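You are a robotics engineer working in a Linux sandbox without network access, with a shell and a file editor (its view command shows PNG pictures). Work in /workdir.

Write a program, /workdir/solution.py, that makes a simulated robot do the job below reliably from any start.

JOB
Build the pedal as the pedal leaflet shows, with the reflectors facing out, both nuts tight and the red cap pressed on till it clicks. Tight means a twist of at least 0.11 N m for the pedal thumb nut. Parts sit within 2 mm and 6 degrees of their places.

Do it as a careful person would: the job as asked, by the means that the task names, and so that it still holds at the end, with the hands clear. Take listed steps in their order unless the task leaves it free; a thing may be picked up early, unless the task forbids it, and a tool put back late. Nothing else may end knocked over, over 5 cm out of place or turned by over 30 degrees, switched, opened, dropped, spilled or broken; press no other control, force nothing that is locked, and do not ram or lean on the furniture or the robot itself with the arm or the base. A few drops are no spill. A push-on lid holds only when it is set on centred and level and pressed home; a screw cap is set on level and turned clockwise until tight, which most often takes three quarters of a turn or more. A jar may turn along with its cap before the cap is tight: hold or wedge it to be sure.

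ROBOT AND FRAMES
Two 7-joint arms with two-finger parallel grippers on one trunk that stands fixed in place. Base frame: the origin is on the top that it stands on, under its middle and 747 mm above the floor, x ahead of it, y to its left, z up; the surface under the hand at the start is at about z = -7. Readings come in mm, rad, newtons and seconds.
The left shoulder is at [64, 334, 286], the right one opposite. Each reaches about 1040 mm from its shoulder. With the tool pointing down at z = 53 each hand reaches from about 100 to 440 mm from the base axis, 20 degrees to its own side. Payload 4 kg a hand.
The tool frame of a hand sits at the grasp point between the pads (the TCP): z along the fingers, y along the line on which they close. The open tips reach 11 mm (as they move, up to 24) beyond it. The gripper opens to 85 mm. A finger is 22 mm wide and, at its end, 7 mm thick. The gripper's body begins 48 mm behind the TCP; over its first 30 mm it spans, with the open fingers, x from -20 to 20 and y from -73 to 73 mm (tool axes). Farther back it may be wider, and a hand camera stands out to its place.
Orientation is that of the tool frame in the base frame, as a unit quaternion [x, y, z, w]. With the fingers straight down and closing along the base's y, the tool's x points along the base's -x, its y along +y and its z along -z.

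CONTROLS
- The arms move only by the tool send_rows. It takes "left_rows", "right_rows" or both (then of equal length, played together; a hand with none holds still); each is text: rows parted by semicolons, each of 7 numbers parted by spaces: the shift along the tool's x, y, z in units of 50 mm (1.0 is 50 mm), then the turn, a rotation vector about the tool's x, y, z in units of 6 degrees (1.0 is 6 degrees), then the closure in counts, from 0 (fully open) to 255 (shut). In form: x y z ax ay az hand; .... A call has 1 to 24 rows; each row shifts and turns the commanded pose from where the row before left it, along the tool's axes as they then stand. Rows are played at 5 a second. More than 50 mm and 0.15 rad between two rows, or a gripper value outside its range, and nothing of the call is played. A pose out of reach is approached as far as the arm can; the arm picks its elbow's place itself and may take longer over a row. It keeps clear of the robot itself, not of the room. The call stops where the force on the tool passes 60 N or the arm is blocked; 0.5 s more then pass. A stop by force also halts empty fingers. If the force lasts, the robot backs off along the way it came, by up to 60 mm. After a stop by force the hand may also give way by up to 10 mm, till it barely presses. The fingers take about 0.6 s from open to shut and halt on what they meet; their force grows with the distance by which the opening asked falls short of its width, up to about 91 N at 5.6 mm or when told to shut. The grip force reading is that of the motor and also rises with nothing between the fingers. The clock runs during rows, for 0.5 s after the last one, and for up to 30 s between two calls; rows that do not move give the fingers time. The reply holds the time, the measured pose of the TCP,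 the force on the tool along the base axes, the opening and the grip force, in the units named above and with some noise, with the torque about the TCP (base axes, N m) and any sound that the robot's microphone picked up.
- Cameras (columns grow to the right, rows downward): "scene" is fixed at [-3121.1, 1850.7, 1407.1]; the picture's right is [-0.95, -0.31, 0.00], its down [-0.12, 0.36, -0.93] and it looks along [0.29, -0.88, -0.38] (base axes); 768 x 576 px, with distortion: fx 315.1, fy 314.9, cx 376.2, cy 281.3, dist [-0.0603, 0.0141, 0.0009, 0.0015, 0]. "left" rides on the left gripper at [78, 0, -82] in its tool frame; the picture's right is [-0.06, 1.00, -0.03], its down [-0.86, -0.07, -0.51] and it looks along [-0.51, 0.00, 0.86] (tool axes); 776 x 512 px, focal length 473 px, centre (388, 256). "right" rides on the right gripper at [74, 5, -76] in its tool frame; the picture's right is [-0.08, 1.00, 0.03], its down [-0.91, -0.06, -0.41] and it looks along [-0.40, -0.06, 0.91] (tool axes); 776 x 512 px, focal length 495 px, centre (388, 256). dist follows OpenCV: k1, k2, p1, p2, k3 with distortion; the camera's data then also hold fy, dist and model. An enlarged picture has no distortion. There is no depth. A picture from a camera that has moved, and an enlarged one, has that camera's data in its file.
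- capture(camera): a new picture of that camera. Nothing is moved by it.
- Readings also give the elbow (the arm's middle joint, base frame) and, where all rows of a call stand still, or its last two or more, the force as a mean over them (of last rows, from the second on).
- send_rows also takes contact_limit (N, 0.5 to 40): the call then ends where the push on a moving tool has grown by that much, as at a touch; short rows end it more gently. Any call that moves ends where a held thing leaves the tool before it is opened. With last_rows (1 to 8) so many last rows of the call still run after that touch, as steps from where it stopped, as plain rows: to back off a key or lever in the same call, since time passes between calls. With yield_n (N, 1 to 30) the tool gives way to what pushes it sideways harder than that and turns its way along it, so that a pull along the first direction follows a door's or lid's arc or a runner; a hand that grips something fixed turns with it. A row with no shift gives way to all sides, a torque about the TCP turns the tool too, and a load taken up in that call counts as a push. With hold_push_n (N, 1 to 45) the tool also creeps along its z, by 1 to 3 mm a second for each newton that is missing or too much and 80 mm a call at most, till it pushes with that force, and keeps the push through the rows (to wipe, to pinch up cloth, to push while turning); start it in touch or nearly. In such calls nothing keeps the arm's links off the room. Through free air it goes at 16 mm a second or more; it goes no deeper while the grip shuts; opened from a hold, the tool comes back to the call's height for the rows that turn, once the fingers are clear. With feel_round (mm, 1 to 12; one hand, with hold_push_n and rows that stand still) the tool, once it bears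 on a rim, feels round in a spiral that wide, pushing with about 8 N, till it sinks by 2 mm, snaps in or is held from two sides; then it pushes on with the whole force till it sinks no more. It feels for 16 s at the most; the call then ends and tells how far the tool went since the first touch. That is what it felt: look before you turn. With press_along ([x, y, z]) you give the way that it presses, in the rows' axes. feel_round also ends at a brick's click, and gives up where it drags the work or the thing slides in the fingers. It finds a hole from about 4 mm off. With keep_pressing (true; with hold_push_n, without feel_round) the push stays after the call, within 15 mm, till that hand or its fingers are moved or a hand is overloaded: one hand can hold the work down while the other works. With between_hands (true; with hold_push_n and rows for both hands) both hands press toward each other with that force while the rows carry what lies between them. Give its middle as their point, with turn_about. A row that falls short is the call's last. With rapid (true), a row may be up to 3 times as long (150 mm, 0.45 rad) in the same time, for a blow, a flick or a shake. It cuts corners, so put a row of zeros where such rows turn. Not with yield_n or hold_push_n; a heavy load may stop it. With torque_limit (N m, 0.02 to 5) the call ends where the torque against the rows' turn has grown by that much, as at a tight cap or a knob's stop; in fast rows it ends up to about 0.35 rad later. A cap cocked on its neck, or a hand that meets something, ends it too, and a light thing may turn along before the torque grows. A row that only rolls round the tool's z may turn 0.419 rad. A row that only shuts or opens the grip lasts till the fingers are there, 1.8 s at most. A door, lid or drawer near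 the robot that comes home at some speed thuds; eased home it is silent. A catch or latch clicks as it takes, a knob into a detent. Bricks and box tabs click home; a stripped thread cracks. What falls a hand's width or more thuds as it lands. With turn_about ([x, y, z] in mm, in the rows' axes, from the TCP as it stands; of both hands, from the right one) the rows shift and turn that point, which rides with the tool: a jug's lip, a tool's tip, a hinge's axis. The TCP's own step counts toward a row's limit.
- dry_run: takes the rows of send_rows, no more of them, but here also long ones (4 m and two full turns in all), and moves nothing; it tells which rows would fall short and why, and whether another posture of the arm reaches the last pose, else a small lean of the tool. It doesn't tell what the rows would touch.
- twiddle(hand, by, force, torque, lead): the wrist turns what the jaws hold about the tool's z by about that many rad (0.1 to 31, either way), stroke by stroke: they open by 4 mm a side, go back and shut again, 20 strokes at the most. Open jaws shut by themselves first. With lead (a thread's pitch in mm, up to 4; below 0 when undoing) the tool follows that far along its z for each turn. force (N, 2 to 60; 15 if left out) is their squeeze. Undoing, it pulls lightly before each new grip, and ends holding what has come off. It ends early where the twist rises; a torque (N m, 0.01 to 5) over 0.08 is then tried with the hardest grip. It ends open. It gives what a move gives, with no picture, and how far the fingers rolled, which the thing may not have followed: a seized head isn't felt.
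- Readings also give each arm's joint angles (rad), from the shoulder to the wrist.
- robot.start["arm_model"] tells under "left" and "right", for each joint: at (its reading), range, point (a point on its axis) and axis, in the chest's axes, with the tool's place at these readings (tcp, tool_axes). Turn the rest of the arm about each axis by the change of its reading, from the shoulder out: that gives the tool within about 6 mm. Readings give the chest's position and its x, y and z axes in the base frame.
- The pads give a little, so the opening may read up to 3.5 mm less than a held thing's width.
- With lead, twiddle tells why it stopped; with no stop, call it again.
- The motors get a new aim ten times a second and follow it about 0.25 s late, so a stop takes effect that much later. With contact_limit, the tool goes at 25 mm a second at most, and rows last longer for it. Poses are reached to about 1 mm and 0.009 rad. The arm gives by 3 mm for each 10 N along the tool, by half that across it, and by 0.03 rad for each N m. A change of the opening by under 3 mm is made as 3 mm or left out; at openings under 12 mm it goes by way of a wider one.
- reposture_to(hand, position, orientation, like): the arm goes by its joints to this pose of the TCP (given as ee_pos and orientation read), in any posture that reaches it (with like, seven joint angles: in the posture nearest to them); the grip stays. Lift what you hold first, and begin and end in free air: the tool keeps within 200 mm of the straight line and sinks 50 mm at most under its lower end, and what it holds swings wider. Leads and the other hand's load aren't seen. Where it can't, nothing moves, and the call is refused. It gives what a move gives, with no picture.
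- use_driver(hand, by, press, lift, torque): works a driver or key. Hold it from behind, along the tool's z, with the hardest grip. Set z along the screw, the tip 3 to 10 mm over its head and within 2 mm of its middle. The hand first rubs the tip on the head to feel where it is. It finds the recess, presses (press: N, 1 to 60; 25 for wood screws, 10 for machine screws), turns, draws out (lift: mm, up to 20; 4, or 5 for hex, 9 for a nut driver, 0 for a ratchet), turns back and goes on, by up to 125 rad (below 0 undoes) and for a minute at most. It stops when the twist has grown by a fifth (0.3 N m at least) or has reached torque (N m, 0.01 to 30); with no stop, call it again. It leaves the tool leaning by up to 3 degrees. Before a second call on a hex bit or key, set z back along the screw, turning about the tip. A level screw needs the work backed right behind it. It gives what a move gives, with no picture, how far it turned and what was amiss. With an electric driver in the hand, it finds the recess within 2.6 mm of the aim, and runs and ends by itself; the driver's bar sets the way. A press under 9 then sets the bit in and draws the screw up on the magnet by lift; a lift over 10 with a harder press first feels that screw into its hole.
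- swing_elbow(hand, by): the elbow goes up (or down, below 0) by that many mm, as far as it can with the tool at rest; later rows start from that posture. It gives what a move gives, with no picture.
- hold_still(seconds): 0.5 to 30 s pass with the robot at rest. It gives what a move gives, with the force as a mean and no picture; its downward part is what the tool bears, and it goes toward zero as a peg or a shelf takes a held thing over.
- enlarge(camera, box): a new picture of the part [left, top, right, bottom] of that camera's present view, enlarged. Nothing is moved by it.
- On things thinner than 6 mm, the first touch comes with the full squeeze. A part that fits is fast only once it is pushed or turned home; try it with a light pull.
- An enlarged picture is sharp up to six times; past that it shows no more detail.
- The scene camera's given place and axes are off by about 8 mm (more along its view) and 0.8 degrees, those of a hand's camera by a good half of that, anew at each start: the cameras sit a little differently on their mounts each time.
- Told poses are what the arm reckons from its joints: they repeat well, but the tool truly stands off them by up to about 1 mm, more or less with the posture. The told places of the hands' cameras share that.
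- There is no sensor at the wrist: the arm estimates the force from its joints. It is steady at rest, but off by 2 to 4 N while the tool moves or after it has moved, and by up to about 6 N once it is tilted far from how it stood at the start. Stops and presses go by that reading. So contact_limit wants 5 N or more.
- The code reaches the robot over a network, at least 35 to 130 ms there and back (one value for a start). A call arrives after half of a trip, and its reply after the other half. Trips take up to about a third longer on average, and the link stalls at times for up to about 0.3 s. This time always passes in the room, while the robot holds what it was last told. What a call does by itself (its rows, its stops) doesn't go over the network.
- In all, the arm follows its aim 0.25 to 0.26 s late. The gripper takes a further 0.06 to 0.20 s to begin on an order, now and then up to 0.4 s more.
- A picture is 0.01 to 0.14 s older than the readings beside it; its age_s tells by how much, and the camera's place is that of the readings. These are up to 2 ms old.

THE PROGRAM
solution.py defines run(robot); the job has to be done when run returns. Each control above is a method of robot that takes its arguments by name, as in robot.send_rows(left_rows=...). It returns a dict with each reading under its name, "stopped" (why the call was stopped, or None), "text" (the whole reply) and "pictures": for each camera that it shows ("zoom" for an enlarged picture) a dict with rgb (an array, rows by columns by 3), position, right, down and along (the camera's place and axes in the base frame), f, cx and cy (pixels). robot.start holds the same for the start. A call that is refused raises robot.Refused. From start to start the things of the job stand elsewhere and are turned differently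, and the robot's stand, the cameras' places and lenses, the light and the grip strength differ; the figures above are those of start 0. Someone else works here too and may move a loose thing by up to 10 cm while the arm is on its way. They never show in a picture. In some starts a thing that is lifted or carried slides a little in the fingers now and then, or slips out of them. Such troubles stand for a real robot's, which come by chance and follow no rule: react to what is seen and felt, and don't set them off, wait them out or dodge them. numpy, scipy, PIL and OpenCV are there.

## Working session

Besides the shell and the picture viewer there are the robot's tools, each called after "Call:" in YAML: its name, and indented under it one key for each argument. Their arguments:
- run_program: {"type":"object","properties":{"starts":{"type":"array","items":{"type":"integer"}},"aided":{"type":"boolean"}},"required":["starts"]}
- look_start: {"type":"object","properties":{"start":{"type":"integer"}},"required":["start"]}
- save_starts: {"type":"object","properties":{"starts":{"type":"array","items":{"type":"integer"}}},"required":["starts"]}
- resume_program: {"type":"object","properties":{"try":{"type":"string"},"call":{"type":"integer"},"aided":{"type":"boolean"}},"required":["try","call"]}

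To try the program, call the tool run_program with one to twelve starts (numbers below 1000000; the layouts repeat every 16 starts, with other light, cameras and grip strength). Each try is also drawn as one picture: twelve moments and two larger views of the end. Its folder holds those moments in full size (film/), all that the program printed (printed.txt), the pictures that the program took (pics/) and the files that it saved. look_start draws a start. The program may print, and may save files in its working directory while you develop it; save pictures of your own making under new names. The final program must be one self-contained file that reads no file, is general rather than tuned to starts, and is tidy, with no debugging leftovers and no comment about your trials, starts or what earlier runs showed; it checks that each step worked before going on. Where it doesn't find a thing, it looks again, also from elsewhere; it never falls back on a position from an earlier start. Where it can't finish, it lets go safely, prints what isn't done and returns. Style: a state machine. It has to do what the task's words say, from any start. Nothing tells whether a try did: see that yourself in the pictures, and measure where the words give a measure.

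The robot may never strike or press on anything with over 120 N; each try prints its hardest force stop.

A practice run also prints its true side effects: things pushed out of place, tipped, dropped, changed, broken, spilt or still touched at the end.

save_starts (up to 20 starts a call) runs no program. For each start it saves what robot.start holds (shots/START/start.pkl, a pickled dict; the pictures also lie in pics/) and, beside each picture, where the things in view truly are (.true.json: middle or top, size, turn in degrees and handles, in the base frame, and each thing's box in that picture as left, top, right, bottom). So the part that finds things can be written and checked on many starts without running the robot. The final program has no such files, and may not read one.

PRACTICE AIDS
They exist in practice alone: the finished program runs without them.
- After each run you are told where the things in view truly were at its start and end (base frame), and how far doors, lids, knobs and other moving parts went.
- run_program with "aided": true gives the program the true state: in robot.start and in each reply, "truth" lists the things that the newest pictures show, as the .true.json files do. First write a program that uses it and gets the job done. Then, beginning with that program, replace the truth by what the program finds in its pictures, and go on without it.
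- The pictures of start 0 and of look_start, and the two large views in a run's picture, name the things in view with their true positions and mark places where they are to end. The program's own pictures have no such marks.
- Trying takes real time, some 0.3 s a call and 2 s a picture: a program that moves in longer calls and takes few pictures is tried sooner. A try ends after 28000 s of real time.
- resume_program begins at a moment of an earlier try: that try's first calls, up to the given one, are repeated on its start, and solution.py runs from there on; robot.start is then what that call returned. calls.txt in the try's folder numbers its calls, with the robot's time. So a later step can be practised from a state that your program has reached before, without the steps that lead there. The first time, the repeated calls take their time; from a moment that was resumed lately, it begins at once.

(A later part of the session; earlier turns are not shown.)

Call:
run_program:
  starts: [9000,9001,9002,9003,9004,9005,9006,9007,9008,9009,9010,9011]

```text
start 9000: the program ran to its end; ended at 1344 s after 661 calls; force stops 0; side effects: none; picture: runs/087_start9000/film.png
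truly, at the start (base frame, mm): pedal end plate middle [307.0, -276.0, 18.0], turned -108.0 degrees; cassette leaflet middle [583.0, 153.0, 123.0], turned -92.0 degrees; pedal leaflet middle [515.0, -352.0, 123.0], turned -83.0 degrees; bicycle bell middle [775.0, -111.0, 43.0], turned 25.0 degrees; pedal board middle [260.0, -64.0, 7.0], turned -92.0 degrees; bicycle bell middle [878.0, 44.0, 43.0], turned 32.0 degrees; bicycle bell middle [875.0, -104.0, 43.0], turned -57.0 degrees; pedal spindle in its jig middle [209.0, -62.0, 61.0], turned -92.0 degrees
truly, at the end (base frame, mm): pedal bearing middle [211.0, -62.0, 100.0], turned 121.0 degrees; pedal bearing middle [211.0, -62.0, 47.0], turned 62.0 degrees; pedal barrel middle [211.0, -62.0, 73.0], turned -128.0 degrees; rubber tread block middle [212.0, -34.0, 73.0], turned 87.0 degrees; pedal reflector middle [209.0, -99.0, 72.0], turned 88.0 degrees; rubber tread block middle [210.0, -90.0, 73.0], turned -91.0 degrees; pedal reflector middle [212.0, -26.0, 72.0], turned 86.0 degrees; pedal end plate middle [211.0, -62.0, 104.0], turned -92.0 degrees; pedal thumb nut middle [212.0, -36.0, 112.0], turned -1.0 degrees; pedal thumb nut middle [209.0, -88.0, 112.0], turned -7.0 degrees; dust cap middle [211.0, -62.0, 113.0], turned -142.0 degrees
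The lower bearing is home.
The barrel is home.
The upper bearing is home.
The first tread block is home.
The second tread block is home.
check: the first reflector stands 1.6 mm high
The first reflector is home.
check: the second reflector stands 2.2 mm high
The second reflector is home.
The end plate is home.
The first thumb nut takes 0.25 and 0.23 N m.
The first thumb nut is home.
The second thumb nut takes 0.20 and 0.21 N m.
The second thumb nut is home.
The red cap is home.
The pedal is built.

start 9001: the program ran to its end; ended at 1296 s after 692 calls; force stops 0; side effects: none; picture: runs/087_start9001/film.png
truly, at the start (base frame, mm): rubber tread block middle [113.0, 93.0, 25.0], turned -111.0 degrees; rubber tread block middle [379.0, -175.0, 25.0], turned 152.0 degrees; pedal end plate middle [290.0, -287.0, 18.0], turned -87.0 degrees; dust cap middle [362.0, -305.0, 1.0], turned 135.0 degrees; cassette leaflet middle [586.0, 136.0, 130.0], turned -95.0 degrees; pedal leaflet middle [515.0, -321.0, 130.0], turned -97.0 degrees; pedal board middle [253.0, -66.0, 7.0], turned -95.0 degrees; pedal spindle in its jig middle [201.0, -61.0, 62.0], turned -95.0 degrees
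truly, at the end (base frame, mm): pedal bearing middle [203.0, -63.0, 102.0], turned -104.0 degrees; pedal barrel middle [204.0, -63.0, 75.0], turned 20.0 degrees; rubber tread block middle [201.0, -91.0, 75.0], turned -96.0 degrees; pedal reflector middle [208.0, -25.0, 74.0], turned 84.0 degrees; rubber tread block middle [207.0, -34.0, 75.0], turned 84.0 degrees; pedal reflector middle [200.0, -99.0, 74.0], turned 84.0 degrees; pedal end plate middle [204.0, -62.0, 107.0], turned -97.0 degrees; pedal thumb nut middle [206.0, -36.0, 115.0], turned -174.0 degrees; pedal thumb nut middle [201.0, -89.0, 115.0], turned 121.0 degrees; dust cap middle [204.0, -63.0, 116.0], turned 53.0 degrees
The lower bearing is home.
The barrel is home.
The upper bearing is home.
The first tread block is home.
The second tread block is home.
check: the first reflector stands 1.6 mm high
The first reflector is home.
The second reflector is home.
The end plate is home.
The first thumb nut takes 0.45 and 0.46 N m.
The first thumb nut is home.
The second thumb nut takes 0.27 and 0.25 N m.
The second thumb nut is home.
The red cap is home.
The pedal is built.

start 9002: the program ran to its end; ended at 1286 s after 706 calls; force stops 0; side effects: none; picture: runs/087_start9002/film.png
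truly, at the start (base frame, mm): pedal thumb nut middle [438.0, -80.0, -2.0], turned 160.0 degrees; pedal leaflet middle [572.0, -254.0, 114.0], turned -94.0 degrees; cassette leaflet middle [595.0, 245.0, 114.0], turned -90.0 degrees; pedal board middle [280.0, 17.0, 4.0], turned -90.0 degrees; pedal spindle in its jig middle [226.0, 17.0, 62.0], turned -90.0 degrees
truly, at the end (base frame, mm): pedal bearing middle [227.0, 18.0, 104.0], turned 68.0 degrees; pedal bearing middle [227.0, 18.0, 47.0], turned -115.0 degrees; pedal barrel middle [227.0, 18.0, 75.0], turned -130.0 degrees; rubber tread block middle [228.0, 48.0, 75.0], turned 89.0 degrees; pedal reflector middle [226.0, -21.0, 74.0], turned 89.0 degrees; rubber tread block middle [226.0, -12.0, 75.0], turned -91.0 degrees; pedal reflector middle [228.0, 58.0, 74.0], turned 90.0 degrees; pedal end plate middle [227.0, 18.0, 109.0], turned 90.0 degrees; pedal thumb nut middle [228.0, 46.0, 117.0], turned -157.0 degrees; pedal thumb nut middle [227.0, -10.0, 117.0], turned -126.0 degrees; dust cap middle [227.0, 18.0, 118.0], turned 59.0 degrees
The lower bearing is home.
The barrel is home.
The upper bearing is home.
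The first tread block is home.
The second tread block is home.
The first reflector is home.
The second reflector is home.
The end plate is home.
pick: the thumb nut is no longer under the fingers
The first thumb nut takes 0.24 and 0.29 N m.
The first thumb nut is home.
The second thumb nut takes 0.21 and 0.33 N m.
The second thumb nut is home.
The red cap is home.
The pedal is built.

start 9003: the program ran to its end; ended at 1524 s after 920 calls; force stops 0; side effects: none; picture: runs/087_start9003/film.png
truly, at the start (base frame, mm): pedal reflector middle [303.0, 342.0, 31.0], turned 80.0 degrees; pedal end plate middle [320.0, -151.0, 15.0], turned 90.0 degrees; pedal leaflet middle [531.0, -237.0, 119.0], turned -96.0 degrees; cassette leaflet middle [588.0, 284.0, 119.0], turned -92.0 degrees; pedal board middle [268.0, 63.0, 4.0], turned -92.0 degrees; pedal spindle in its jig middle [216.0, 64.0, 58.0], turned -92.0 degrees
truly, at the end (base frame, mm): pedal bearing middle [216.0, 64.0, 98.0], turned -128.0 degrees; pedal bearing middle [217.0, 64.0, 44.0], turned -124.0 degrees; pedal barrel middle [217.0, 64.0, 71.0], turned -3.0 degrees; rubber tread block middle [218.0, 93.0, 71.0], turned 87.0 degrees; pedal reflector middle [219.0, 102.0, 70.0], turned -92.0 degrees; rubber tread block middle [215.0, 36.0, 71.0], turned -94.0 degrees; pedal reflector middle [214.0, 28.0, 70.0], turned 88.0 degrees; pedal end plate middle [217.0, 65.0, 103.0], turned 86.0 degrees; pedal thumb nut middle [215.0, 38.0, 111.0], turned -174.0 degrees; pedal thumb nut middle [218.0, 91.0, 111.0], turned 161.0 degrees; dust cap middle [217.0, 64.0, 111.0], turned -64.0 degrees
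The lower bearing is home.
The barrel is home.
The upper bearing is home.
The first tread block is home.
pick: the right arm can't follow the planned way
The second tread block is home.
The first reflector is home.
The second reflector is home.
The end plate is home.
The first thumb nut takes 0.17 and 0.16 N m.
The first thumb nut is home.
The second thumb nut takes 0.17 and 0.32 N m.
The second thumb nut is home.
The red cap is home.
The pedal is built.

start 9004: the program ran to its end; ended at 1494 s after 746 calls; force stops 0; side effects: none; picture: runs/087_start9004/film.png
truly, at the start (base frame, mm): pedal bearing middle [162.0, -212.0, 20.0], turned -104.0 degrees; pedal bearing middle [160.0, -279.0, 20.0], turned 83.0 degrees; rubber tread block middle [153.0, 151.0, 40.0], turned 91.0 degrees; pedal reflector middle [280.0, 223.0, 39.0], turned -99.0 degrees; rubber tread block middle [99.0, 25.0, 28.0], turned 100.0 degrees; pedal reflector middle [273.0, 122.0, 39.0], turned -91.0 degrees; pedal end plate middle [295.0, -283.0, 22.0], turned -89.0 degrees; pedal thumb nut middle [123.0, -98.0, 4.0], turned -171.0 degrees; pedal thumb nut middle [307.0, -351.0, 16.0], turned -138.0 degrees; dust cap middle [200.0, -272.0, 16.0], turned 62.0 degrees; pedal leaflet middle [501.0, -310.0, 125.0], turned -90.0 degrees; cassette leaflet middle [565.0, 156.0, 125.0], turned -92.0 degrees; pedal board middle [241.0, -61.0, 11.0], turned -92.0 degrees; pedal spindle in its jig middle [188.0, -58.0, 66.0], turned -92.0 degrees; bicycle bell middle [774.0, -89.0, 46.0], turned 30.0 degrees
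truly, at the end (base frame, mm): pedal bearing middle [190.0, -59.0, 52.0], turned -117.0 degrees; pedal bearing middle [189.0, -59.0, 107.0], turned -15.0 degrees; pedal barrel middle [190.0, -59.0, 79.0], turned -63.0 degrees; rubber tread block middle [191.0, -30.0, 79.0], turned 87.0 degrees; pedal reflector middle [188.0, -97.0, 78.0], turned -92.0 degrees; rubber tread block middle [188.0, -88.0, 79.0], turned -92.0 degrees; pedal reflector middle [191.0, -21.0, 78.0], turned -94.0 degrees; pedal end plate middle [190.0, -59.0, 112.0], turned -93.0 degrees; pedal thumb nut middle [191.0, -32.0, 120.0], turned 132.0 degrees; pedal thumb nut middle [188.0, -86.0, 120.0], turned 39.0 degrees; dust cap middle [189.0, -59.0, 121.0], turned 44.0 degrees
The lower bearing is home.
The barrel is home.
The upper bearing is home.
The first tread block is home.
The second tread block is home.
The first reflector is home.
The second reflector is home.
The end plate is home.
The first thumb nut takes 0.18 and 0.29 N m.
The first thumb nut is home.
pick: the fingers closed to 14.0 mm, not on the thumb nut
The second thumb nut takes 0.22 and 0.27 N m.
The second thumb nut is home.
The red cap is home.
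The pedal is built.

start 9005: the program ran to its end; ended at 1340 s after 708 calls; force stops 0; side effects: none; picture: runs/087_start9005/film.png
truly, at the start (base frame, mm): rubber tread block middle [294.0, 211.0, 36.0], turned -178.0 degrees; rubber tread block middle [140.0, -81.0, 25.0], turned 114.0 degrees; pedal end plate middle [339.0, -249.0, 18.0], turned -103.0 degrees; pedal thumb nut middle [377.0, -236.0, 12.0], turned 122.0 degrees; dust cap middle [331.0, -388.0, 1.0], turned 174.0 degrees; pedal leaflet middle [583.0, -236.0, 119.0], turned -92.0 degrees; cassette leaflet middle [569.0, 214.0, 119.0], turned -87.0 degrees; pedal board middle [266.0, -29.0, 7.0], turned -87.0 degrees; bicycle bell middle [758.0, -18.0, 41.0], turned -41.0 degrees; bicycle bell middle [758.0, 62.0, 41.0], turned -58.0 degrees
truly, at the end (base frame, mm): pedal bearing middle [214.0, -32.0, 103.0], turned 70.0 degrees; pedal bearing middle [214.0, -32.0, 48.0], turned -113.0 degrees; pedal barrel middle [214.0, -32.0, 76.0], turned -17.0 degrees; rubber tread block middle [215.0, -61.0, 76.0], turned -88.0 degrees; pedal reflector middle [215.0, -70.0, 75.0], turned 92.0 degrees; rubber tread block middle [214.0, -3.0, 76.0], turned 91.0 degrees; pedal reflector middle [214.0, 6.0, 75.0], turned 91.0 degrees; pedal end plate middle [214.0, -32.0, 108.0], turned -88.0 degrees; pedal thumb nut middle [215.0, -59.0, 117.0], turned 168.0 degrees; pedal thumb nut middle [214.0, -5.0, 117.0], turned 89.0 degrees; dust cap middle [214.0, -32.0, 117.0], turned -19.0 degrees
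The lower bearing is home.
The barrel is home.
The upper bearing is home.
The first tread block is home.
The second tread block is home.
The first reflector is home.
The second reflector is home.
The end plate is home.
The first thumb nut takes 0.27 and 0.35 N m.
The first thumb nut is home.
The second thumb nut takes 0.24 and 0.28 N m.
The second thumb nut is home.
The red cap is home.
The pedal is built.

start 9006: the program ran to its end; ended at 1311 s after 820 calls; force stops 0; side effects: none; picture: runs/087_start9006/film.png
truly, at the start (base frame, mm): rubber tread block middle [396.0, 271.0, 34.0], turned -92.0 degrees; pedal reflector middle [337.0, 338.0, 33.0], turned 85.0 degrees; rubber tread block middle [351.0, 273.0, 34.0], turned 97.0 degrees; pedal reflector middle [325.0, 240.0, 33.0], turned -95.0 degrees; pedal end plate middle [332.0, -151.0, 17.0], turned -107.0 degrees; pedal thumb nut middle [277.0, -139.0, 11.0], turned 19.0 degrees; dust cap middle [412.0, -171.0, 0.0], turned -61.0 degrees; cassette leaflet middle [619.0, 270.0, 125.0], turned -95.0 degrees; pedal leaflet middle [565.0, -219.0, 125.0], turned -101.0 degrees; pedal board middle [288.0, 65.0, 6.0], turned -95.0 degrees; pedal spindle in its jig middle [237.0, 69.0, 60.0], turned -95.0 degrees
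truly, at the end (base frame, mm): pedal bearing middle [240.0, 68.0, 46.0], turned -118.0 degrees; pedal bearing middle [240.0, 68.0, 99.0], turned -118.0 degrees; pedal barrel middle [240.0, 68.0, 73.0], turned 31.0 degrees; rubber tread block middle [242.0, 96.0, 73.0], turned 84.0 degrees; pedal reflector middle [236.0, 32.0, 72.0], turned -96.0 degrees; rubber tread block middle [237.0, 40.0, 73.0], turned -96.0 degrees; pedal reflector middle [243.0, 105.0, 72.0], turned -97.0 degrees; pedal end plate middle [240.0, 68.0, 104.0], turned -96.0 degrees; pedal thumb nut middle [242.0, 94.0, 112.0], turned 44.0 degrees; pedal thumb nut middle [237.0, 42.0, 112.0], turned 42.0 degrees; dust cap middle [240.0, 68.0, 112.0], turned -97.0 degrees
The lower bearing is home.
The barrel is home.
The upper bearing is home.
The first tread block is home.
The second tread block is home.
The first reflector is home.
The second reflector is home.
The end plate is home.
The first thumb nut takes 0.13 and 0.23 N m.
The first thumb nut is home.
The second thumb nut takes 0.16 and 0.13 N m.
The second thumb nut is home.
The red cap is home.
The pedal is built.

start 9007: the program ran to its end; ended at 1148 s after 604 calls; force stops 0; side effects: none; picture: runs/087_start9007/film.png
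truly, at the start (base frame, mm): pedal barrel middle [259.0, -444.0, 41.0], turned -91.0 degrees; rubber tread block middle [362.0, -40.0, 41.0], turned 91.0 degrees; pedal end plate middle [317.0, -437.0, 23.0], turned -65.0 degrees; pedal thumb nut middle [377.0, -426.0, 6.0], turned 156.0 degrees; dust cap middle [295.0, -507.0, 17.0], turned 2.0 degrees; pedal leaflet middle [532.0, -517.0, 136.0], turned -94.0 degrees; cassette leaflet middle [581.0, 4.0, 136.0], turned -91.0 degrees; pedal board middle [264.0, -221.0, 12.0], turned -91.0 degrees; pedal spindle in its jig middle [211.0, -220.0, 67.0], turned -91.0 degrees
truly, at the end (base frame, mm): pedal barrel middle [212.0, -223.0, 80.0], turned 23.0 degrees; rubber tread block middle [214.0, -194.0, 80.0], turned 87.0 degrees; pedal reflector middle [214.0, -185.0, 79.0], turned 87.0 degrees; rubber tread block middle [211.0, -251.0, 80.0], turned -93.0 degrees; pedal reflector middle [210.0, -260.0, 79.0], turned 85.0 degrees; pedal end plate middle [212.0, -222.0, 112.0], turned 88.0 degrees; pedal thumb nut middle [213.0, -196.0, 120.0], turned -71.0 degrees; pedal thumb nut middle [211.0, -249.0, 120.0], turned 143.0 degrees; dust cap middle [212.0, -222.0, 120.0], turned 120.0 degrees
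The lower bearing is home.
The barrel is home.
pick: the left arm can't follow the planned way
pick: the left arm can't follow the planned way
The upper bearing is home.
The first tread block is home.
The second tread block is home.
The first reflector is home.
The second reflector is home.
The end plate is home.
The first thumb nut takes 0.38 and 0.28 N m.
The first thumb nut is home.
The second thumb nut takes 0.32 and 0.41 N m.
The second thumb nut is home.
The red cap is home.
The pedal is built.

start 9008: the program ran to its end; ended at 1244 s after 591 calls; force stops 0; side effects: none; picture: runs/087_start9008/film.png
truly, at the start (base frame, mm): pedal barrel middle [321.0, -398.0, 37.0], turned -140.0 degrees; rubber tread block middle [228.0, 134.0, 37.0], turned -39.0 degrees; pedal end plate middle [345.0, -324.0, 18.0], turned -96.0 degrees; pedal thumb nut middle [390.0, -350.0, 12.0], turned 82.0 degrees; cassette leaflet middle [552.0, 156.0, 117.0], turned -85.0 degrees; pedal leaflet middle [570.0, -291.0, 117.0], turned -88.0 degrees; bicycle bell middle [805.0, -67.0, 43.0], turned 53.0 degrees; bicycle bell lever middle [824.0, -41.0, 44.0], turned to -0.0 degrees (shut 0.0, open 35.0); pedal board middle [260.0, -101.0, 7.0], turned -85.0 degrees; bicycle bell middle [866.0, 71.0, 43.0], turned 0.0 degrees; bicycle bell middle [890.0, -66.0, 43.0], turned 16.0 degrees; pedal spindle in its jig middle [206.0, -106.0, 64.0], turned -85.0 degrees
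truly, at the end (base frame, mm): pedal bearing middle [206.0, -107.0, 49.0], turned -113.0 degrees; pedal bearing middle [206.0, -107.0, 106.0], turned -111.0 degrees; pedal barrel middle [206.0, -106.0, 77.0], turned -30.0 degrees; rubber tread block middle [204.0, -77.0, 77.0], turned 96.0 degrees; pedal reflector middle [203.0, -68.0, 76.0], turned 97.0 degrees; rubber tread block middle [209.0, -136.0, 77.0], turned -86.0 degrees; pedal reflector middle [209.0, -145.0, 76.0], turned 96.0 degrees; pedal end plate middle [207.0, -106.0, 110.0], turned -86.0 degrees; pedal thumb nut middle [208.0, -134.0, 119.0], turned 141.0 degrees; pedal thumb nut middle [204.0, -79.0, 119.0], turned 132.0 degrees; dust cap middle [206.0, -107.0, 121.0], turned 6.0 degrees
truly, parts that move: bicycle bell lever turns from 0 (shut) to 35 (open) degrees: -0 at the start, -0 to -0 on the way, -0 at the end
The lower bearing is home.
The barrel is home.
The upper bearing is home.
The first tread block is home.
The second tread block is home.
The first reflector is home.
The second reflector is home.
The end plate is home.
The first thumb nut takes 0.25 and 0.32 N m.
The first thumb nut is home.
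The second thumb nut takes 0.36 and 0.28 N m.
The second thumb nut is home.
The red cap is home.
The pedal is built.

start 9009: the program ran to its end; ended at 1241 s after 663 calls; force stops 0; side effects: none; picture: runs/087_start9009/film.png
truly, at the start (base frame, mm): rubber tread block middle [193.0, 167.0, 38.0], turned 2.0 degrees; rubber tread block middle [96.0, 83.0, 27.0], turned -98.0 degrees; pedal thumb nut middle [418.0, -186.0, 4.0], turned 86.0 degrees; pedal leaflet middle [559.0, -255.0, 124.0], turned -87.0 degrees; cassette leaflet middle [569.0, 182.0, 124.0], turned -87.0 degrees; pedal board middle [268.0, -63.0, 10.0], turned -87.0 degrees; pedal spindle in its jig middle [216.0, -66.0, 64.0], turned -87.0 degrees; bicycle bell middle [759.0, -33.0, 46.0], turned -18.0 degrees
truly, at the end (base frame, mm): pedal bearing middle [218.0, -68.0, 103.0], turned -106.0 degrees; pedal bearing middle [218.0, -68.0, 50.0], turned -100.0 degrees; pedal barrel middle [218.0, -68.0, 76.0], turned -16.0 degrees; rubber tread block middle [217.0, -40.0, 76.0], turned 92.0 degrees; pedal reflector middle [219.0, -105.0, 76.0], turned 92.0 degrees; rubber tread block middle [219.0, -96.0, 76.0], turned -88.0 degrees; pedal reflector middle [217.0, -31.0, 76.0], turned 91.0 degrees; pedal end plate middle [218.0, -68.0, 108.0], turned 92.0 degrees; pedal thumb nut middle [217.0, -42.0, 116.0], turned 21.0 degrees; pedal thumb nut middle [219.0, -94.0, 116.0], turned -39.0 degrees; dust cap middle [218.0, -68.0, 116.0], turned 70.0 degrees
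The lower bearing is home.
The barrel is home.
The upper bearing is home.
The first tread block is home.
The second tread block is home.
The first reflector is home.
The second reflector is home.
The end plate is home.
The first thumb nut takes 0.24 and 0.25 N m.
The first thumb nut is home.
The second thumb nut takes 0.20 and 0.26 N m.
The second thumb nut is home.
The red cap is home.
The pedal is built.

start 9010: the program ran to its end; ended at 1252 s after 668 calls; force stops 0; side effects: none; picture: runs/087_start9010/film.png
truly, at the start (base frame, mm): pedal reflector middle [317.0, 360.0, 32.0], turned 85.0 degrees; pedal reflector middle [307.0, 277.0, 32.0], turned 80.0 degrees; pedal leaflet middle [615.0, -170.0, 123.0], turned -90.0 degrees; cassette leaflet middle [609.0, 312.0, 123.0], turned -90.0 degrees; pedal board middle [294.0, 84.0, 5.0], turned -90.0 degrees; pedal spindle in its jig middle [243.0, 84.0, 58.0], turned -90.0 degrees
truly, at the end (base frame, mm): pedal bearing middle [246.0, 82.0, 97.0], turned -125.0 degrees; pedal bearing middle [246.0, 82.0, 44.0], turned 77.0 degrees; pedal barrel middle [246.0, 82.0, 70.0], turned 20.0 degrees; rubber tread block middle [246.0, 110.0, 70.0], turned 91.0 degrees; pedal reflector middle [245.0, 46.0, 70.0], turned -91.0 degrees; rubber tread block middle [246.0, 55.0, 70.0], turned -91.0 degrees; pedal reflector middle [246.0, 119.0, 70.0], turned 90.0 degrees; pedal end plate middle [246.0, 82.0, 101.0], turned -91.0 degrees; pedal thumb nut middle [245.0, 56.0, 109.0], turned -118.0 degrees; pedal thumb nut middle [247.0, 108.0, 109.0], turned -76.0 degrees; dust cap middle [246.0, 82.0, 110.0], turned 43.0 degrees
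The lower bearing is home.
The barrel is home.
The upper bearing is home.
The first tread block is home.
The second tread block is home.
The first reflector is home.
The second reflector is home.
The end plate is home.
The first thumb nut takes 0.23 and 0.33 N m.
The first thumb nut is home.
The second thumb nut takes 0.26 and 0.39 N m.
The second thumb nut is home.
The red cap is home.
The pedal is built.

start 9011: the program ran to its end; ended at 1287 s after 740 calls; force stops 0; side effects: none; picture: runs/087_start9011/film.png
truly, at the start (base frame, mm): rubber tread block middle [218.0, 182.0, 41.0], turned -139.0 degrees; pedal end plate middle [352.0, -229.0, 23.0], turned 112.0 degrees; pedal leaflet middle [546.0, -244.0, 123.0], turned -77.0 degrees; cassette leaflet middle [556.0, 249.0, 123.0], turned -84.0 degrees; bicycle bell middle [767.0, 152.0, 45.0], turned 16.0 degrees; bicycle bell middle [810.0, 30.0, 45.0], turned -26.0 degrees; pedal board middle [268.0, -12.0, 11.0], turned -84.0 degrees; bicycle bell middle [887.0, 86.0, 45.0], turned 2.0 degrees; bicycle bell middle [872.0, 200.0, 45.0], turned 16.0 degrees; pedal spindle in its jig middle [213.0, -18.0, 69.0], turned -84.0 degrees
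truly, at the end (base frame, mm): pedal bearing middle [215.0, -19.0, 53.0], turned 26.0 degrees; pedal bearing middle [215.0, -19.0, 110.0], turned -81.0 degrees; pedal barrel middle [215.0, -19.0, 82.0], turned 38.0 degrees; rubber tread block middle [212.0, 11.0, 82.0], turned 95.0 degrees; pedal reflector middle [212.0, 20.0, 81.0], turned 95.0 degrees; rubber tread block middle [218.0, -48.0, 82.0], turned -85.0 degrees; pedal reflector middle [218.0, -58.0, 81.0], turned 95.0 degrees; pedal end plate middle [215.0, -19.0, 115.0], turned 95.0 degrees; pedal thumb nut middle [212.0, 9.0, 124.0], turned -178.0 degrees; pedal thumb nut middle [217.0, -47.0, 124.0], turned 2.0 degrees; dust cap middle [215.0, -19.0, 124.0], turned -54.0 degrees
The lower bearing is home.
pick: the barrel slipped out as it was lifted
The barrel is home.
The upper bearing is home.
The first tread block is home.
The second tread block is home.
The first reflector is home.
The second reflector is home.
The end plate is home.
The first thumb nut takes 0.18 and 0.19 N m.
The first thumb nut is home.
The second thumb nut takes 0.18 and 0.23 N m.
The second thumb nut is home.
The red cap is home.
The pedal is built.
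```

```bash
cd /workdir && ls runs/087_start9008 && ls runs/087_start9008/pics | tail -8 && ls runs/087_start9008/film | tail -5 && grep -n "click" src/*.py | head -20; tail -30 runs/087_start9008/calls.txt | cut -c1-220
```

```text
calls.txt
film
film.png
pics
printed.txt
solution.py
611_zoom.json
611_zoom.png
613_zoom.json
613_zoom.png
619_zoom.json
619_zoom.png
639_zoom.json
639_zoom.png
07_403s.png
08_654s.png
09_941s.png
10_1084s.png
11_1244s.png
src/d_hand.py:36:        self.clicked = False
src/d_hand.py:58:        self.clicked |= any(sound in str(reply.get("heard")) for sound in ("snap", "click"))
src/h_job.py:389:        hand.clicked, self.placed = False, True
src/h_job.py:475:        self.fastened = hand.clicked
562 1191.4 s enlarge
563 1193.4 s send_rows
564 1194.4 s send_rows
565 1197.3 s send_rows
566 1197.5 s dry_run
567 1199.2 s send_rows
568 1199.3 s enlarge
569 1200.7 s send_rows
570 1203.5 s send_rows
571 1205.0 s send_rows
572 1206.3 s send_rows
573 1206.4 s dry_run
574 1207.6 s send_rows
575 1208.8 s send_rows
576 1210.8 s send_rows
577 1214.4 s send_rows
578 1215.5 s send_rows
579 1219.1 s send_rows
580 1220.1 s send_rows
581 1223.7 s send_rows
582 1224.7 s send_rows
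583 1225.8 s send_rows
584 1226.8 s send_rows
585 1227.0 s dry_run
586 1229.6 s send_rows
587 1229.7 s enlarge
588 1230.1 s dry_run
589 1236.2 s send_rows
590 1239.0 s send_rows
591 1244.2 s reposture_to
```

```bash
cd /workdir && python3 - <<'E'
import cv2, glob, numpy as np
tiles=[]
for s in range(9000,9012):
    fs=sorted(glob.glob(f'runs/087_start{s}/pics/*_zoom.png'), key=lambda f:int(f.split('/')[-1].split('_')[0]))
    im=cv2.imread(fs[-1]); h,w=im.shape[:2]
    k=min(400/w,330/h); im=cv2.resize(im,(int(w*k),int(h*k)))
    t=np.zeros((330,400,3),np.uint8); t[:im.shape[0],:im.shape[1]]=im
    cv2.putText(t,str(s),(5,20),0,0.7,(0,255,255),2); tiles.append(t)
cv2.imwrite('sheet087.png',np.vstack([np.hstack(tiles[i:i+4]) for i in range(0,12,4)]))
E
sed -n 1,140p src/h_job.py
```

```text
# --------------------------------------------------------------------------- the job

# Where the tool stands to look over its half of the bench: x, y toward its own side, z and pitch.
OUTLOOKS = [(280, 470, 340, 22), (260, 400, 310, 5), (280, 280, 340, 22),
            (260, 210, 310, 5), (280, 90, 340, 22), (260, 20, 310, 5)]
SQUEEZE = 4.0
NUT_TIGHT, NUT_PITCH, NUT_STROKE = 0.11, 0.8, 48.0
# Twist asked beyond tight, stroke by stroke: ample at first, less where smooth pads can't give that much.
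TWIST_MARGINS = np.maximum(0.16 - 0.02 * np.arange(30), 0.02)
SURE, PLAIN = 0.3, 0.45  # merits of a sighting that counts, and of one that needs no second look
PATIENCE = 60


class State(enum.Enum):
    SURVEY = "learn the cameras, the board, the jig and the loose parts"
    CHOOSE = "choose a part for the leaflet's next step"
    SEARCH = "look over the whole bench again"
    INSPECT = "look closely at a doubtful part from two sides"
    PICK = "take the part"
    SLIDE = "slide a hemmed-in part into the open"
    SET_DOWN = "stand the part on the board, to take it in another way"
    CARRY = "bring the part over its seat and measure both"
    INSERT = "feel the part into its seat and let go"
    CHECK = "see whether the part is home"
    PRESS = "press the part home with the finger tips"
    SQUARE = "set a tread block or the barrel straight"
    TIGHTEN = "screw a nut down"
    RECOVER = "get clear after a mishap"
    WITHDRAW = "take the hands away"
    DONE = "stop"


class Job:
    """The state machine. Each state is a method of the same name that returns the next state."""

    def __init__(self, robot):
        self.robot = robot
        self.hands = [Hand(robot, "right"), Hand(robot, "left")]
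        self.hand = self.hands[1]
        self.bench = None
        self.steps = list(LEAFLET)
        self.mistaken, self.sweeps = [], 0
        self.part = self.studied = self.grasp = self.held = None
        self.begin_step()

    def begin_step(self):
        self.visits = dict.fromkeys(State, 0)
        self.failed, self.surprises = [], 0
        self.placed = self.fastened = False

    @property
    def step(self):
        return self.steps[0]

    def run(self, state=State.SURVEY):
        while state is not State.DONE:
            self.visits[state] += 1
            if sum(self.visits.values()) > PATIENCE:
                state = State.WITHDRAW
            state = self.attempt(getattr(self, state.name.lower())) or State.RECOVER
        if self.steps:
            print("Not done:", ", ".join(step.title for step in self.steps))
        else:
            print("The pedal is built.")

    def attempt(self, action):
        try:
            return action()
        except (Trouble, self.robot.Refused) as trouble:
            print(f"{action.__name__}: {trouble}")
            return None

    # ---- getting about

    def terrain(self):
        return Terrain(self.bench, self.bench.pedal() + self.bench.loose)

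    def load(self):
        """Points of the held part in the tool frame."""
        return np.zeros((0, 3)) if self.held is None else self.bench.points(Part(self.step.kind, self.held))

    def lift(self):
        """Rise till the hand and what it holds are clear of everything on the bench."""
        hand = self.hand
        if self.bench is None:
            clear = raised(hand.aim, max(0, SAFE_HEIGHT - hand.aim[2, 3]))
        else:
            clear = self.terrain().aloft(hand.aim, self.load())
        if self.placed and self.held is not None:
            if hand.approach(clear, 5, 15):
                self.let_go()
                raise Trouble(f"the {self.step.title} won't come off the jig")
            self.placed = False
        elif clear[2, 3] > hand.aim[2, 3] + 2:
            hand.go(clear, step=15, slack=np.inf)
            if hand.miss(clear) > 3 and self.bench is not None:
                self.rise_aside(clear[2, 3])

    def rise_aside(self, top):
        """Where the way straight up is barred, as by a shoulder, first draw back along the fingers or step aside."""
        hand, terrain, load = self.hand, self.terrain(), self.load()
        back = hand.aim @ frame((hand.aim[2, 3] - top) * Z)
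        steps = [frame(distance * spin(angle * Z) @ X) @ hand.aim
                 for distance in (10, 25, 50, 100) for angle in range(0, 360, 45)]
        free = [at for at in steps if terrain.headroom(at, hand.gap) > 0 and terrain.over(carry(at, load), 4) > 0]
        ways = [[pose, raised(pose, top - pose[2, 3])] for pose in (back, *free)]
        hand.go(*next(filter(hand.can_follow, ways), ways[0]), step=15, slack=np.inf)

    def travel(self, goal, rise=0.0):
        """Bring the working hand over a pose that it can sink to, at least that high and clear of everything."""
        hand, terrain, load = self.hand, self.terrain(), self.load()
        for twisted in sorted({hand.is_twisted(), True}):
            if twisted:
                ways = terrain.ways(hand, hand.resting(np.clip(bearing_of(hand.wrist(hand.aim)), -55, 55)), load)
                hand.go(*next(filter(hand.can_follow, ways), ways[0]))
                hand.straighten()
            for way in terrain.ways(hand, raised(goal, rise), load):
                if hand.can_follow([*way, goal]):
                    return hand.go(*way)
        hand.barred.append(goal)
        raise Trouble(f"the {hand.name} arm can't follow the planned way")

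    def park(self):
        if self.bench is None:
            self.lift()
            self.hand.go(self.hand.parking)
        else:
            self.travel(self.hand.parking)
        if abs(self.hand.joints[2]) > 0.8:
            self.hand.straighten()

    def use(self, hand):
        """One hand works at a time; the other waits beside its shoulder."""
        if hand is not self.hand:
            self.park()
        self.hand = hand

    def effort(self, hand, pose):
```

View /workdir/sheet087.png

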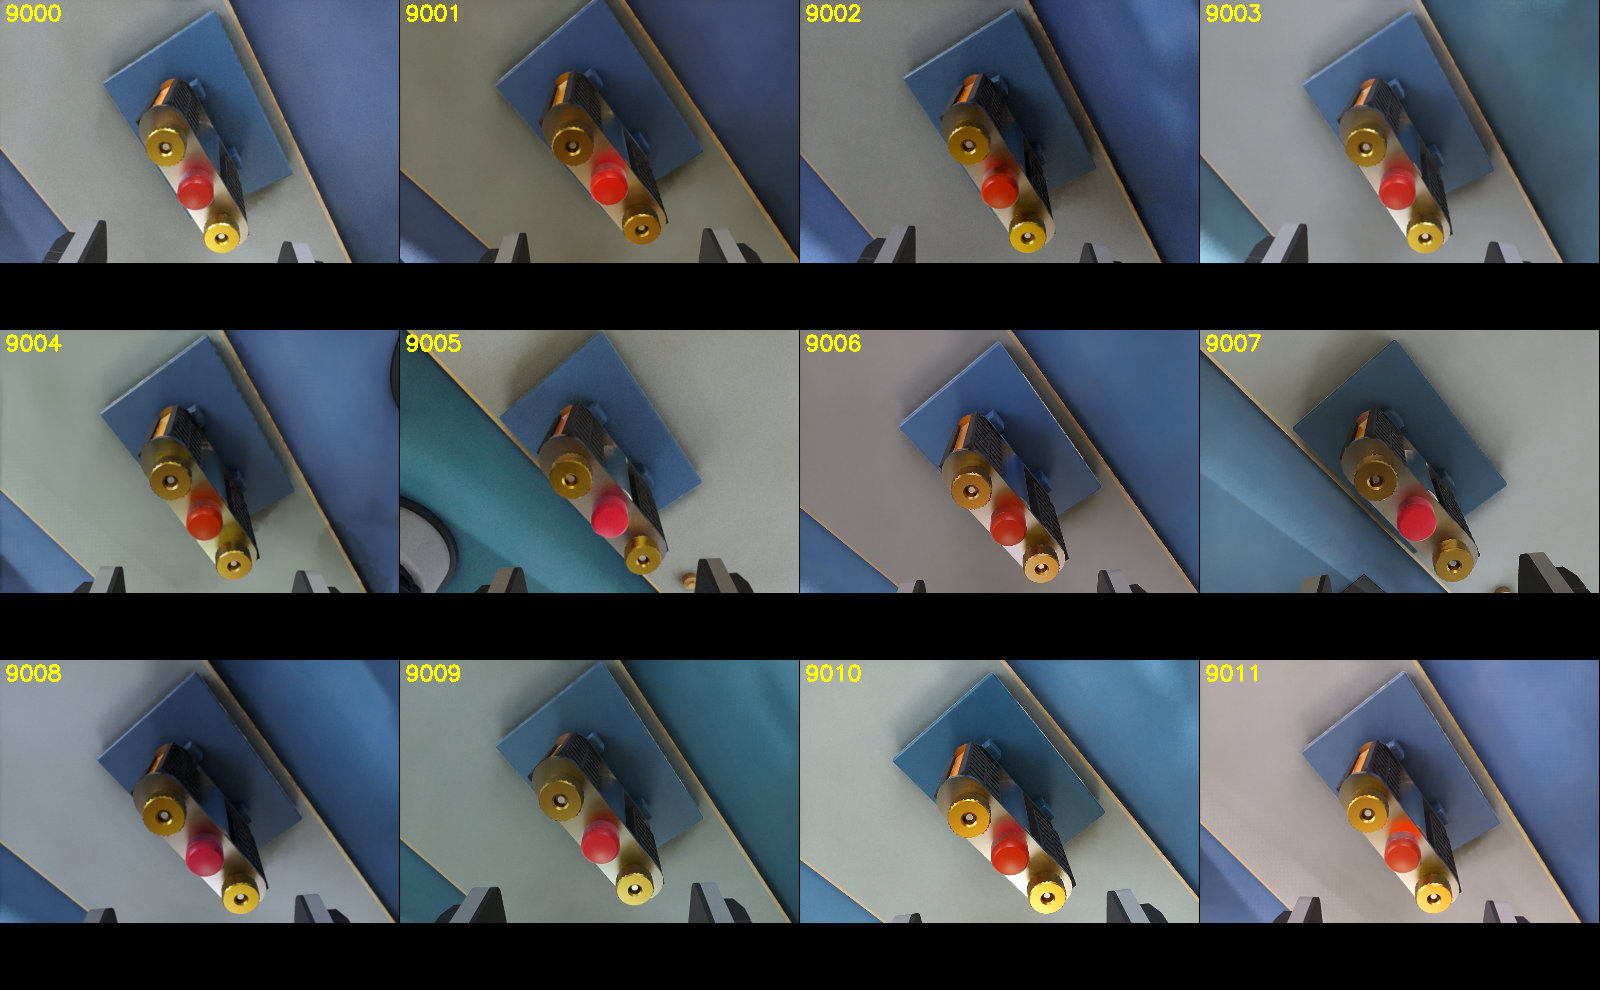

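```bash
cd /workdir && cat mk.py && cat devjob.py | head -80 && awk '{print $1,$2,$4}' runs/087_start9006/calls.txt | awk '$3!="send_rows"' | tail -45 | tr '\n' ';'; sed -n 420,492p src/h_job.py
```

```text
# mk.py [final] | mk.py RUN CALL [exp.py]
import sys,glob,pickle,base64,zlib
s=''.join(open(f).read() for f in sorted(glob.glob('src/*.py')))
a=sys.argv[1:]
if a!=['final']:
    s+=open('devtail.py').read()+open('devjob.py').read()
    if len(a)>=2:
        st=[x for x in pickle.load(open(f'runs/{a[0]}/states.pkl','rb')) if x[0]==int(a[1])][0]; print('resume in',st[2])
        s+='RESUME=%r\n'%base64.b64encode(zlib.compress(pickle.dumps(st[2:])))
    if len(a) in (1,3): s+=open(a[-1]).read()
compile(s,'solution.py','exec'); open('solution.py','w').write(s)

KN={'bearing':'pedal bearing','barrel':'pedal barrel','tread block':'rubber tread block','reflector':'pedal reflector','end plate':'pedal end plate','thumb nut':'pedal thumb nut','red cap':'dust cap','jig':'pedal spindle in its jig'}
def instrument(robot):
    import traceback
    def tr(b, p):
        c = carry(b.sized(p.pose), p.kind.centre if p.kind is not JIG else [0, 0, 18.55]); T = [t for t in robot.truth or [] if t['name'] == KN[p.kind.name]]
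        if not T: return ''
        t = min(T, key=lambda t: np.linalg.norm(t['centre'] - c)); return ' | err%s yaw%d tilt%d' % ((c - t['centre']).round(1), t['yaw'], t['tilt'])
    def ds(b, p): return '%s m%.2f %s%s' % (p.kind.name, p.merit, ps(p.pose), tr(b, p))
    def wrapm(cls, name, fmt):
        f = getattr(cls, name)
        def g(s, *a, **k):
            t = time.process_time(); r = f(s, *a, **k); log('   ', name, '#%d' % (robot.n - 1), '%.1fs' % (time.process_time() - t), fmt(s, r, *a)); return r
        g.__name__ = name; setattr(cls, name, g)
    ref = Bench.refine; fit0 = fit
    def fit1(*a): r = fit0(*a); SZ.append(r[0][-1]); return r
    SZ = []; globals()['fit'] = fit1
    def refine(s, *a, **k): s.last = ref(s, *a, **k); return s.last
    Bench.refine = refine
    wrapm(Bench, 'confirm', lambda s, r, v, p: ds(s, r) + ' moved%s' % (r.pose[:3, 3] - p.pose[:3, 3]).round(1))
    wrapm(Bench, 'study', lambda s, r, *a: ds(s, r))
    wrapm(Bench, 'follow_jig', lambda s, r, *a: ds(s, s.last) + ' sz%.3f' % SZ[-1])
    wrapm(Bench, 'find_jig', lambda s, r, *a: ps(s.jig))
    wrapm(Bench, 'follow_block', lambda s, r, *a: 'm%.2f ' % s.last.merit + ps(inv(s.jig) @ s.last.pose) + tr(s, s.last))
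    wrapm(Bench, 'find_on_jig', lambda s, r, v, st: '%s m%.2f ' % (st.title, r.merit) + ps(inv(s.seat(st)) @ r.pose) + tr(s, r))
    wrapm(Bench, 'find_in_hand', lambda s, r, v, k, h: '%s m%.2f d%s r%s' % (k.name, r.merit, carry(r.pose, k.middle) - carry(h, k.middle), unspin(r.pose[:3, :3] @ h[:3, :3].T)) + tr(s, Part(k, v.tool @ r.pose)) + ' sz%.3f' % SZ[-2])
    wrapm(Bench, 'take_stock', lambda s, r, *a: 'scale %.3f board %s\n' % (s.scale, ps(s.board)) + '\n'.join('        %s m%.2f %s' % (p.kind.name, p.merit, ps(p.pose)) for p in s.loose))
    G = globals(); pg, fb = plan_grasp, fit_camera_to_bench
    def plan(*a):
        g = pg(*a)
        if g is None: return None
        log('    plan', g.hand.name, g.pose[:3, 3], 'head%.0f pitch%.0f w%.1f open%.0f cost%.0f' % (heading_of(g.pose), np.degrees(np.arcsin(g.pose[2, 0])), g.width, g.opening, g.cost), {'SEAT': 'seat', 'SET_DOWN': 'STAGE', 'SLIDE': 'STAGE-SLIDE'}[g.errand.name], 'pur%.1f' % g.purchase); return g
    def fitb(fv, v, *a):
        r = fb(fv, v, *a); log('    cal', v[0].hand.name, v[0].hand.correction[:3, 3], '->', r[0][:3, 3], unspin(r[0][:3, :3]), 'board', ps(r[1]), 'jig', ps(r[2]), 's%.4f' % r[3]); return r
    G['plan_grasp'], G['fit_camera_to_bench'] = plan, fitb
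    pr = print
    def prn(*a, **k):
        if 'file' not in k: log('  >>', *a)
        pr(*a, **k)
    G['print'] = prn
    at = Job.attempt
    def attempt(s, action):
        log(action.__name__.upper(), s.steps[0].title if s.steps else '', 'call', robot.calls, 't%.0f' % robot.last['time_s']); pr('#', action.__name__.upper(), file=robot.full)
        save_state(s, action.__name__, robot)
        return at(s, action)
    Job.attempt = attempt
KINDS = {k.name: k for k in (BEARING, BARREL, BLOCK, REFLECTOR, PLATE, NUT, CAP, JIG)}
def freeze(o, job, memo):
    if isinstance(o, Kind): return ('@kind', o.name)
    if isinstance(o, Step): return ('@step', LEAFLET.index(o))
    if isinstance(o, State): return ('@state', o.name)
    if isinstance(o, Errand): return ('@errand', o.name)
    if isinstance(o, Spy): return ('@robot',)
    if isinstance(o, (Part, Bench, Grasp, Hand)):
        if id(o) in memo: return ('@ref', id(o))
        memo.add(id(o)); return ('@obj', id(o), type(o).__name__, [(k, freeze(v, job, memo)) for k, v in vars(o).items() if k not in ('reply', 'last')])
    if isinstance(o, list): return [freeze(v, job, memo) for v in o]
    if isinstance(o, dict): return ('@dict', [(freeze(k, job, memo), freeze(v, job, memo)) for k, v in o.items()])
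    return o
def thaw(o, robot, memo):
    if isinstance(o, list): return [thaw(v, robot, memo) for v in o]
    if isinstance(o, tuple) and o and isinstance(o[0], str) and o[0][0] == '@':
        t = o[0][1:]
        if t == 'obj':
            r = memo[o[1]] = object.__new__(globals()[o[2]])
            for k, v in o[3]: setattr(r, k, thaw(v, robot, memo))
            if o[2] == 'Hand': r.picture_size = np.array([776., 512.])
            return r
        if t == 'errand': return Errand[o[1]]
        if t == 'dict': return {thaw(k, robot, memo): thaw(v, robot, memo) for k, v in o[1]}
        return robot if t == 'robot' else memo[o[1]] if t == 'ref' else KINDS[o[1]] if t == 'kind' else LEAFLET[o[1]] if t == 'step' else State[o[1]]
    return o
STATES = []
def save_state(job, name, robot):
    STATES.append((robot.calls, robot.n, name, freeze(vars(job), job, set())))
    pickle.dump(STATES, open('states.pkl', 'wb'))
RESUME = None
def run(robot):
    import traceback
    robot = Spy(robot); instrument(robot)
216 365.9 enlarge;220 371.9 dry_run;222 373.7 enlarge;228 383.1 dry_run;230 385.5 enlarge;231 386.2 dry_run;233 391.2 dry_run;236 397.6 enlarge;238 399.5 enlarge;242 404.8 dry_run;244 407.0 enlarge;252 417.7 dry_run;254 420.2 enlarge;255 420.8 dry_run;257 424.0 enlarge;259 426.1 enlarge;263 431.8 dry_run;265 433.8 enlarge;270 440.7 dry_run;274 514.6 twiddle;276 583.7 twiddle;278 631.7 twiddle;531 846.6 dry_run;533 848.4 enlarge;534 849.0 dry_run;536 852.4 enlarge;538 854.5 enlarge;542 860.2 dry_run;544 862.4 enlarge;549 869.4 dry_run;553 935.6 twiddle;555 1002.1 twiddle;557 1058.3 twiddle;785 1249.0 dry_run;787 1254.8 enlarge;788 1255.5 dry_run;790 1259.6 enlarge;792 1261.7 enlarge;796 1267.6 dry_run;798 1270.2 enlarge;803 1277.6 dry_run;814 1296.4 dry_run;816 1298.9 enlarge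;817 1299.2 dry_run;820 1311.3 reposture_to;        for count in range(12):
            aim = frame(0.45 * np.sqrt(count) * spin(137.5 * count * Z) @ X) @ home
            hand.play([raised(hand.aim, 2), raised(aim, 9.5)])
            if hand.approach(raised(aim, -1), 2, 7):
                hand.push_down(25, 1.6)
            if hand.pose[2, 3] - home[2, 3] < 3.5:
                return

    def check(self):
        bench, step = self.bench, self.step
        bench.loose = [part for part in bench.loose if part is not self.part]
        seat = bench.seat(step)
        top = carry(bench.sized(seat), step.kind.size * Z)
        self.hand.counts = counts_of(60)
        side = (-1) ** self.visits[State.CHECK]
        for aslant, enough in ((35 * side, PLAIN), (-35 * side, SURE if self.visits[State.INSERT] else PLAIN)):
            self.stand_over(top, bearing_of(seat[:3, 0]) + aslant + np.array([0] if step.x else [0, 180]))
            view = self.look_at_jig()
            seen = bench.find_on_jig(view, step)
            if seen.merit > enough:
                break
        else:
            print(f"check: the {step.title} is not on the jig")
            self.placed = False
            return State.SEARCH
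        off = inv(bench.seat(step)) @ seen.pose
        right_way = off[0, 0] > 0 and off[2, 2] > 0
        leeway = min(1.0 + 0.5 * self.visits[State.CHECK], 2.5)
        if right_way and off[2, 3] < leeway and (self.fastened or step.kind not in (NUT, CAP)):
            if step.kind is REFLECTOR and abs(bench.follow_block(view, step.x, [seen])) > 3.5:
                return State.SQUARE
            bench.fitted.append(Part(step.kind, inv(bench.jig) @ bench.seat(step)))
            print(f"The {self.steps.pop(0).title} is home.")
            self.begin_step()
            return State.CHOOSE
        print(f"check: the {step.title} stands {off[2, 3]:.1f} mm high" + ", the wrong way round" * (not right_way))
        remedy = State.TIGHTEN if step.kind is NUT else State.PRESS
        if step.snug and step.kind is not CAP and self.visits[remedy] < 5 * self.visits[State.INSERT]:
            return State.SQUARE
        if right_way and self.visits[remedy] < 2 * self.visits[State.INSERT]:
            return remedy
        if right_way and off[2, 3] < 2.5:
            return remedy if self.visits[remedy] < 5 else State.WITHDRAW
        self.update(seen)
        return State.PICK

    def press(self):
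        """The force is raised in stages, so that a part which slides easily doesn't come home with a blow."""
        step = self.step
        hand, goal = self.at_seat(1.1 * step.x, step.z + step.kind.size[2] - 1, step.straddle)
        self.travel(goal, step.entry - step.z + 8)
        hand.open_to(step.straddle)
        if hand.approach(goal, 4, 7) or step.snug:
            for force in (20, 33, 45) if step.snug or self.visits[State.PRESS] > 1 else (20,):
                hand.push_down(force, 3)
        self.fastened = hand.clicked
        self.lift()
        return State.CHECK

    def square(self):
        kind, x = (BLOCK, np.sign(self.step.x) * (ROD_X + 4)) if self.step.x else (BARREL, 0)
        width = self.bench.scale * kind.size[1]
        hand, goal = self.at_seat(x, BODY_TOP - 12, width)
        hand.counts = counts_of(width + 12)
        self.travel(goal)
        if hand.approach(goal, 5, 8):
            raise Trouble(f"the fingers met something beside the {kind.name}")
        hand.open_to(width - SQUEEZE)
        if kind is BARREL:
            hand.play([frame(1.6 * np.sin(np.pi * t) * spin(900 * t * Z) @ X) @ goal for t in np.linspace(0, 1, 24)])
        hand.open_to(width + 12)
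        self.lift()
        return State.PRESS if kind is BARREL else State.CHECK
```

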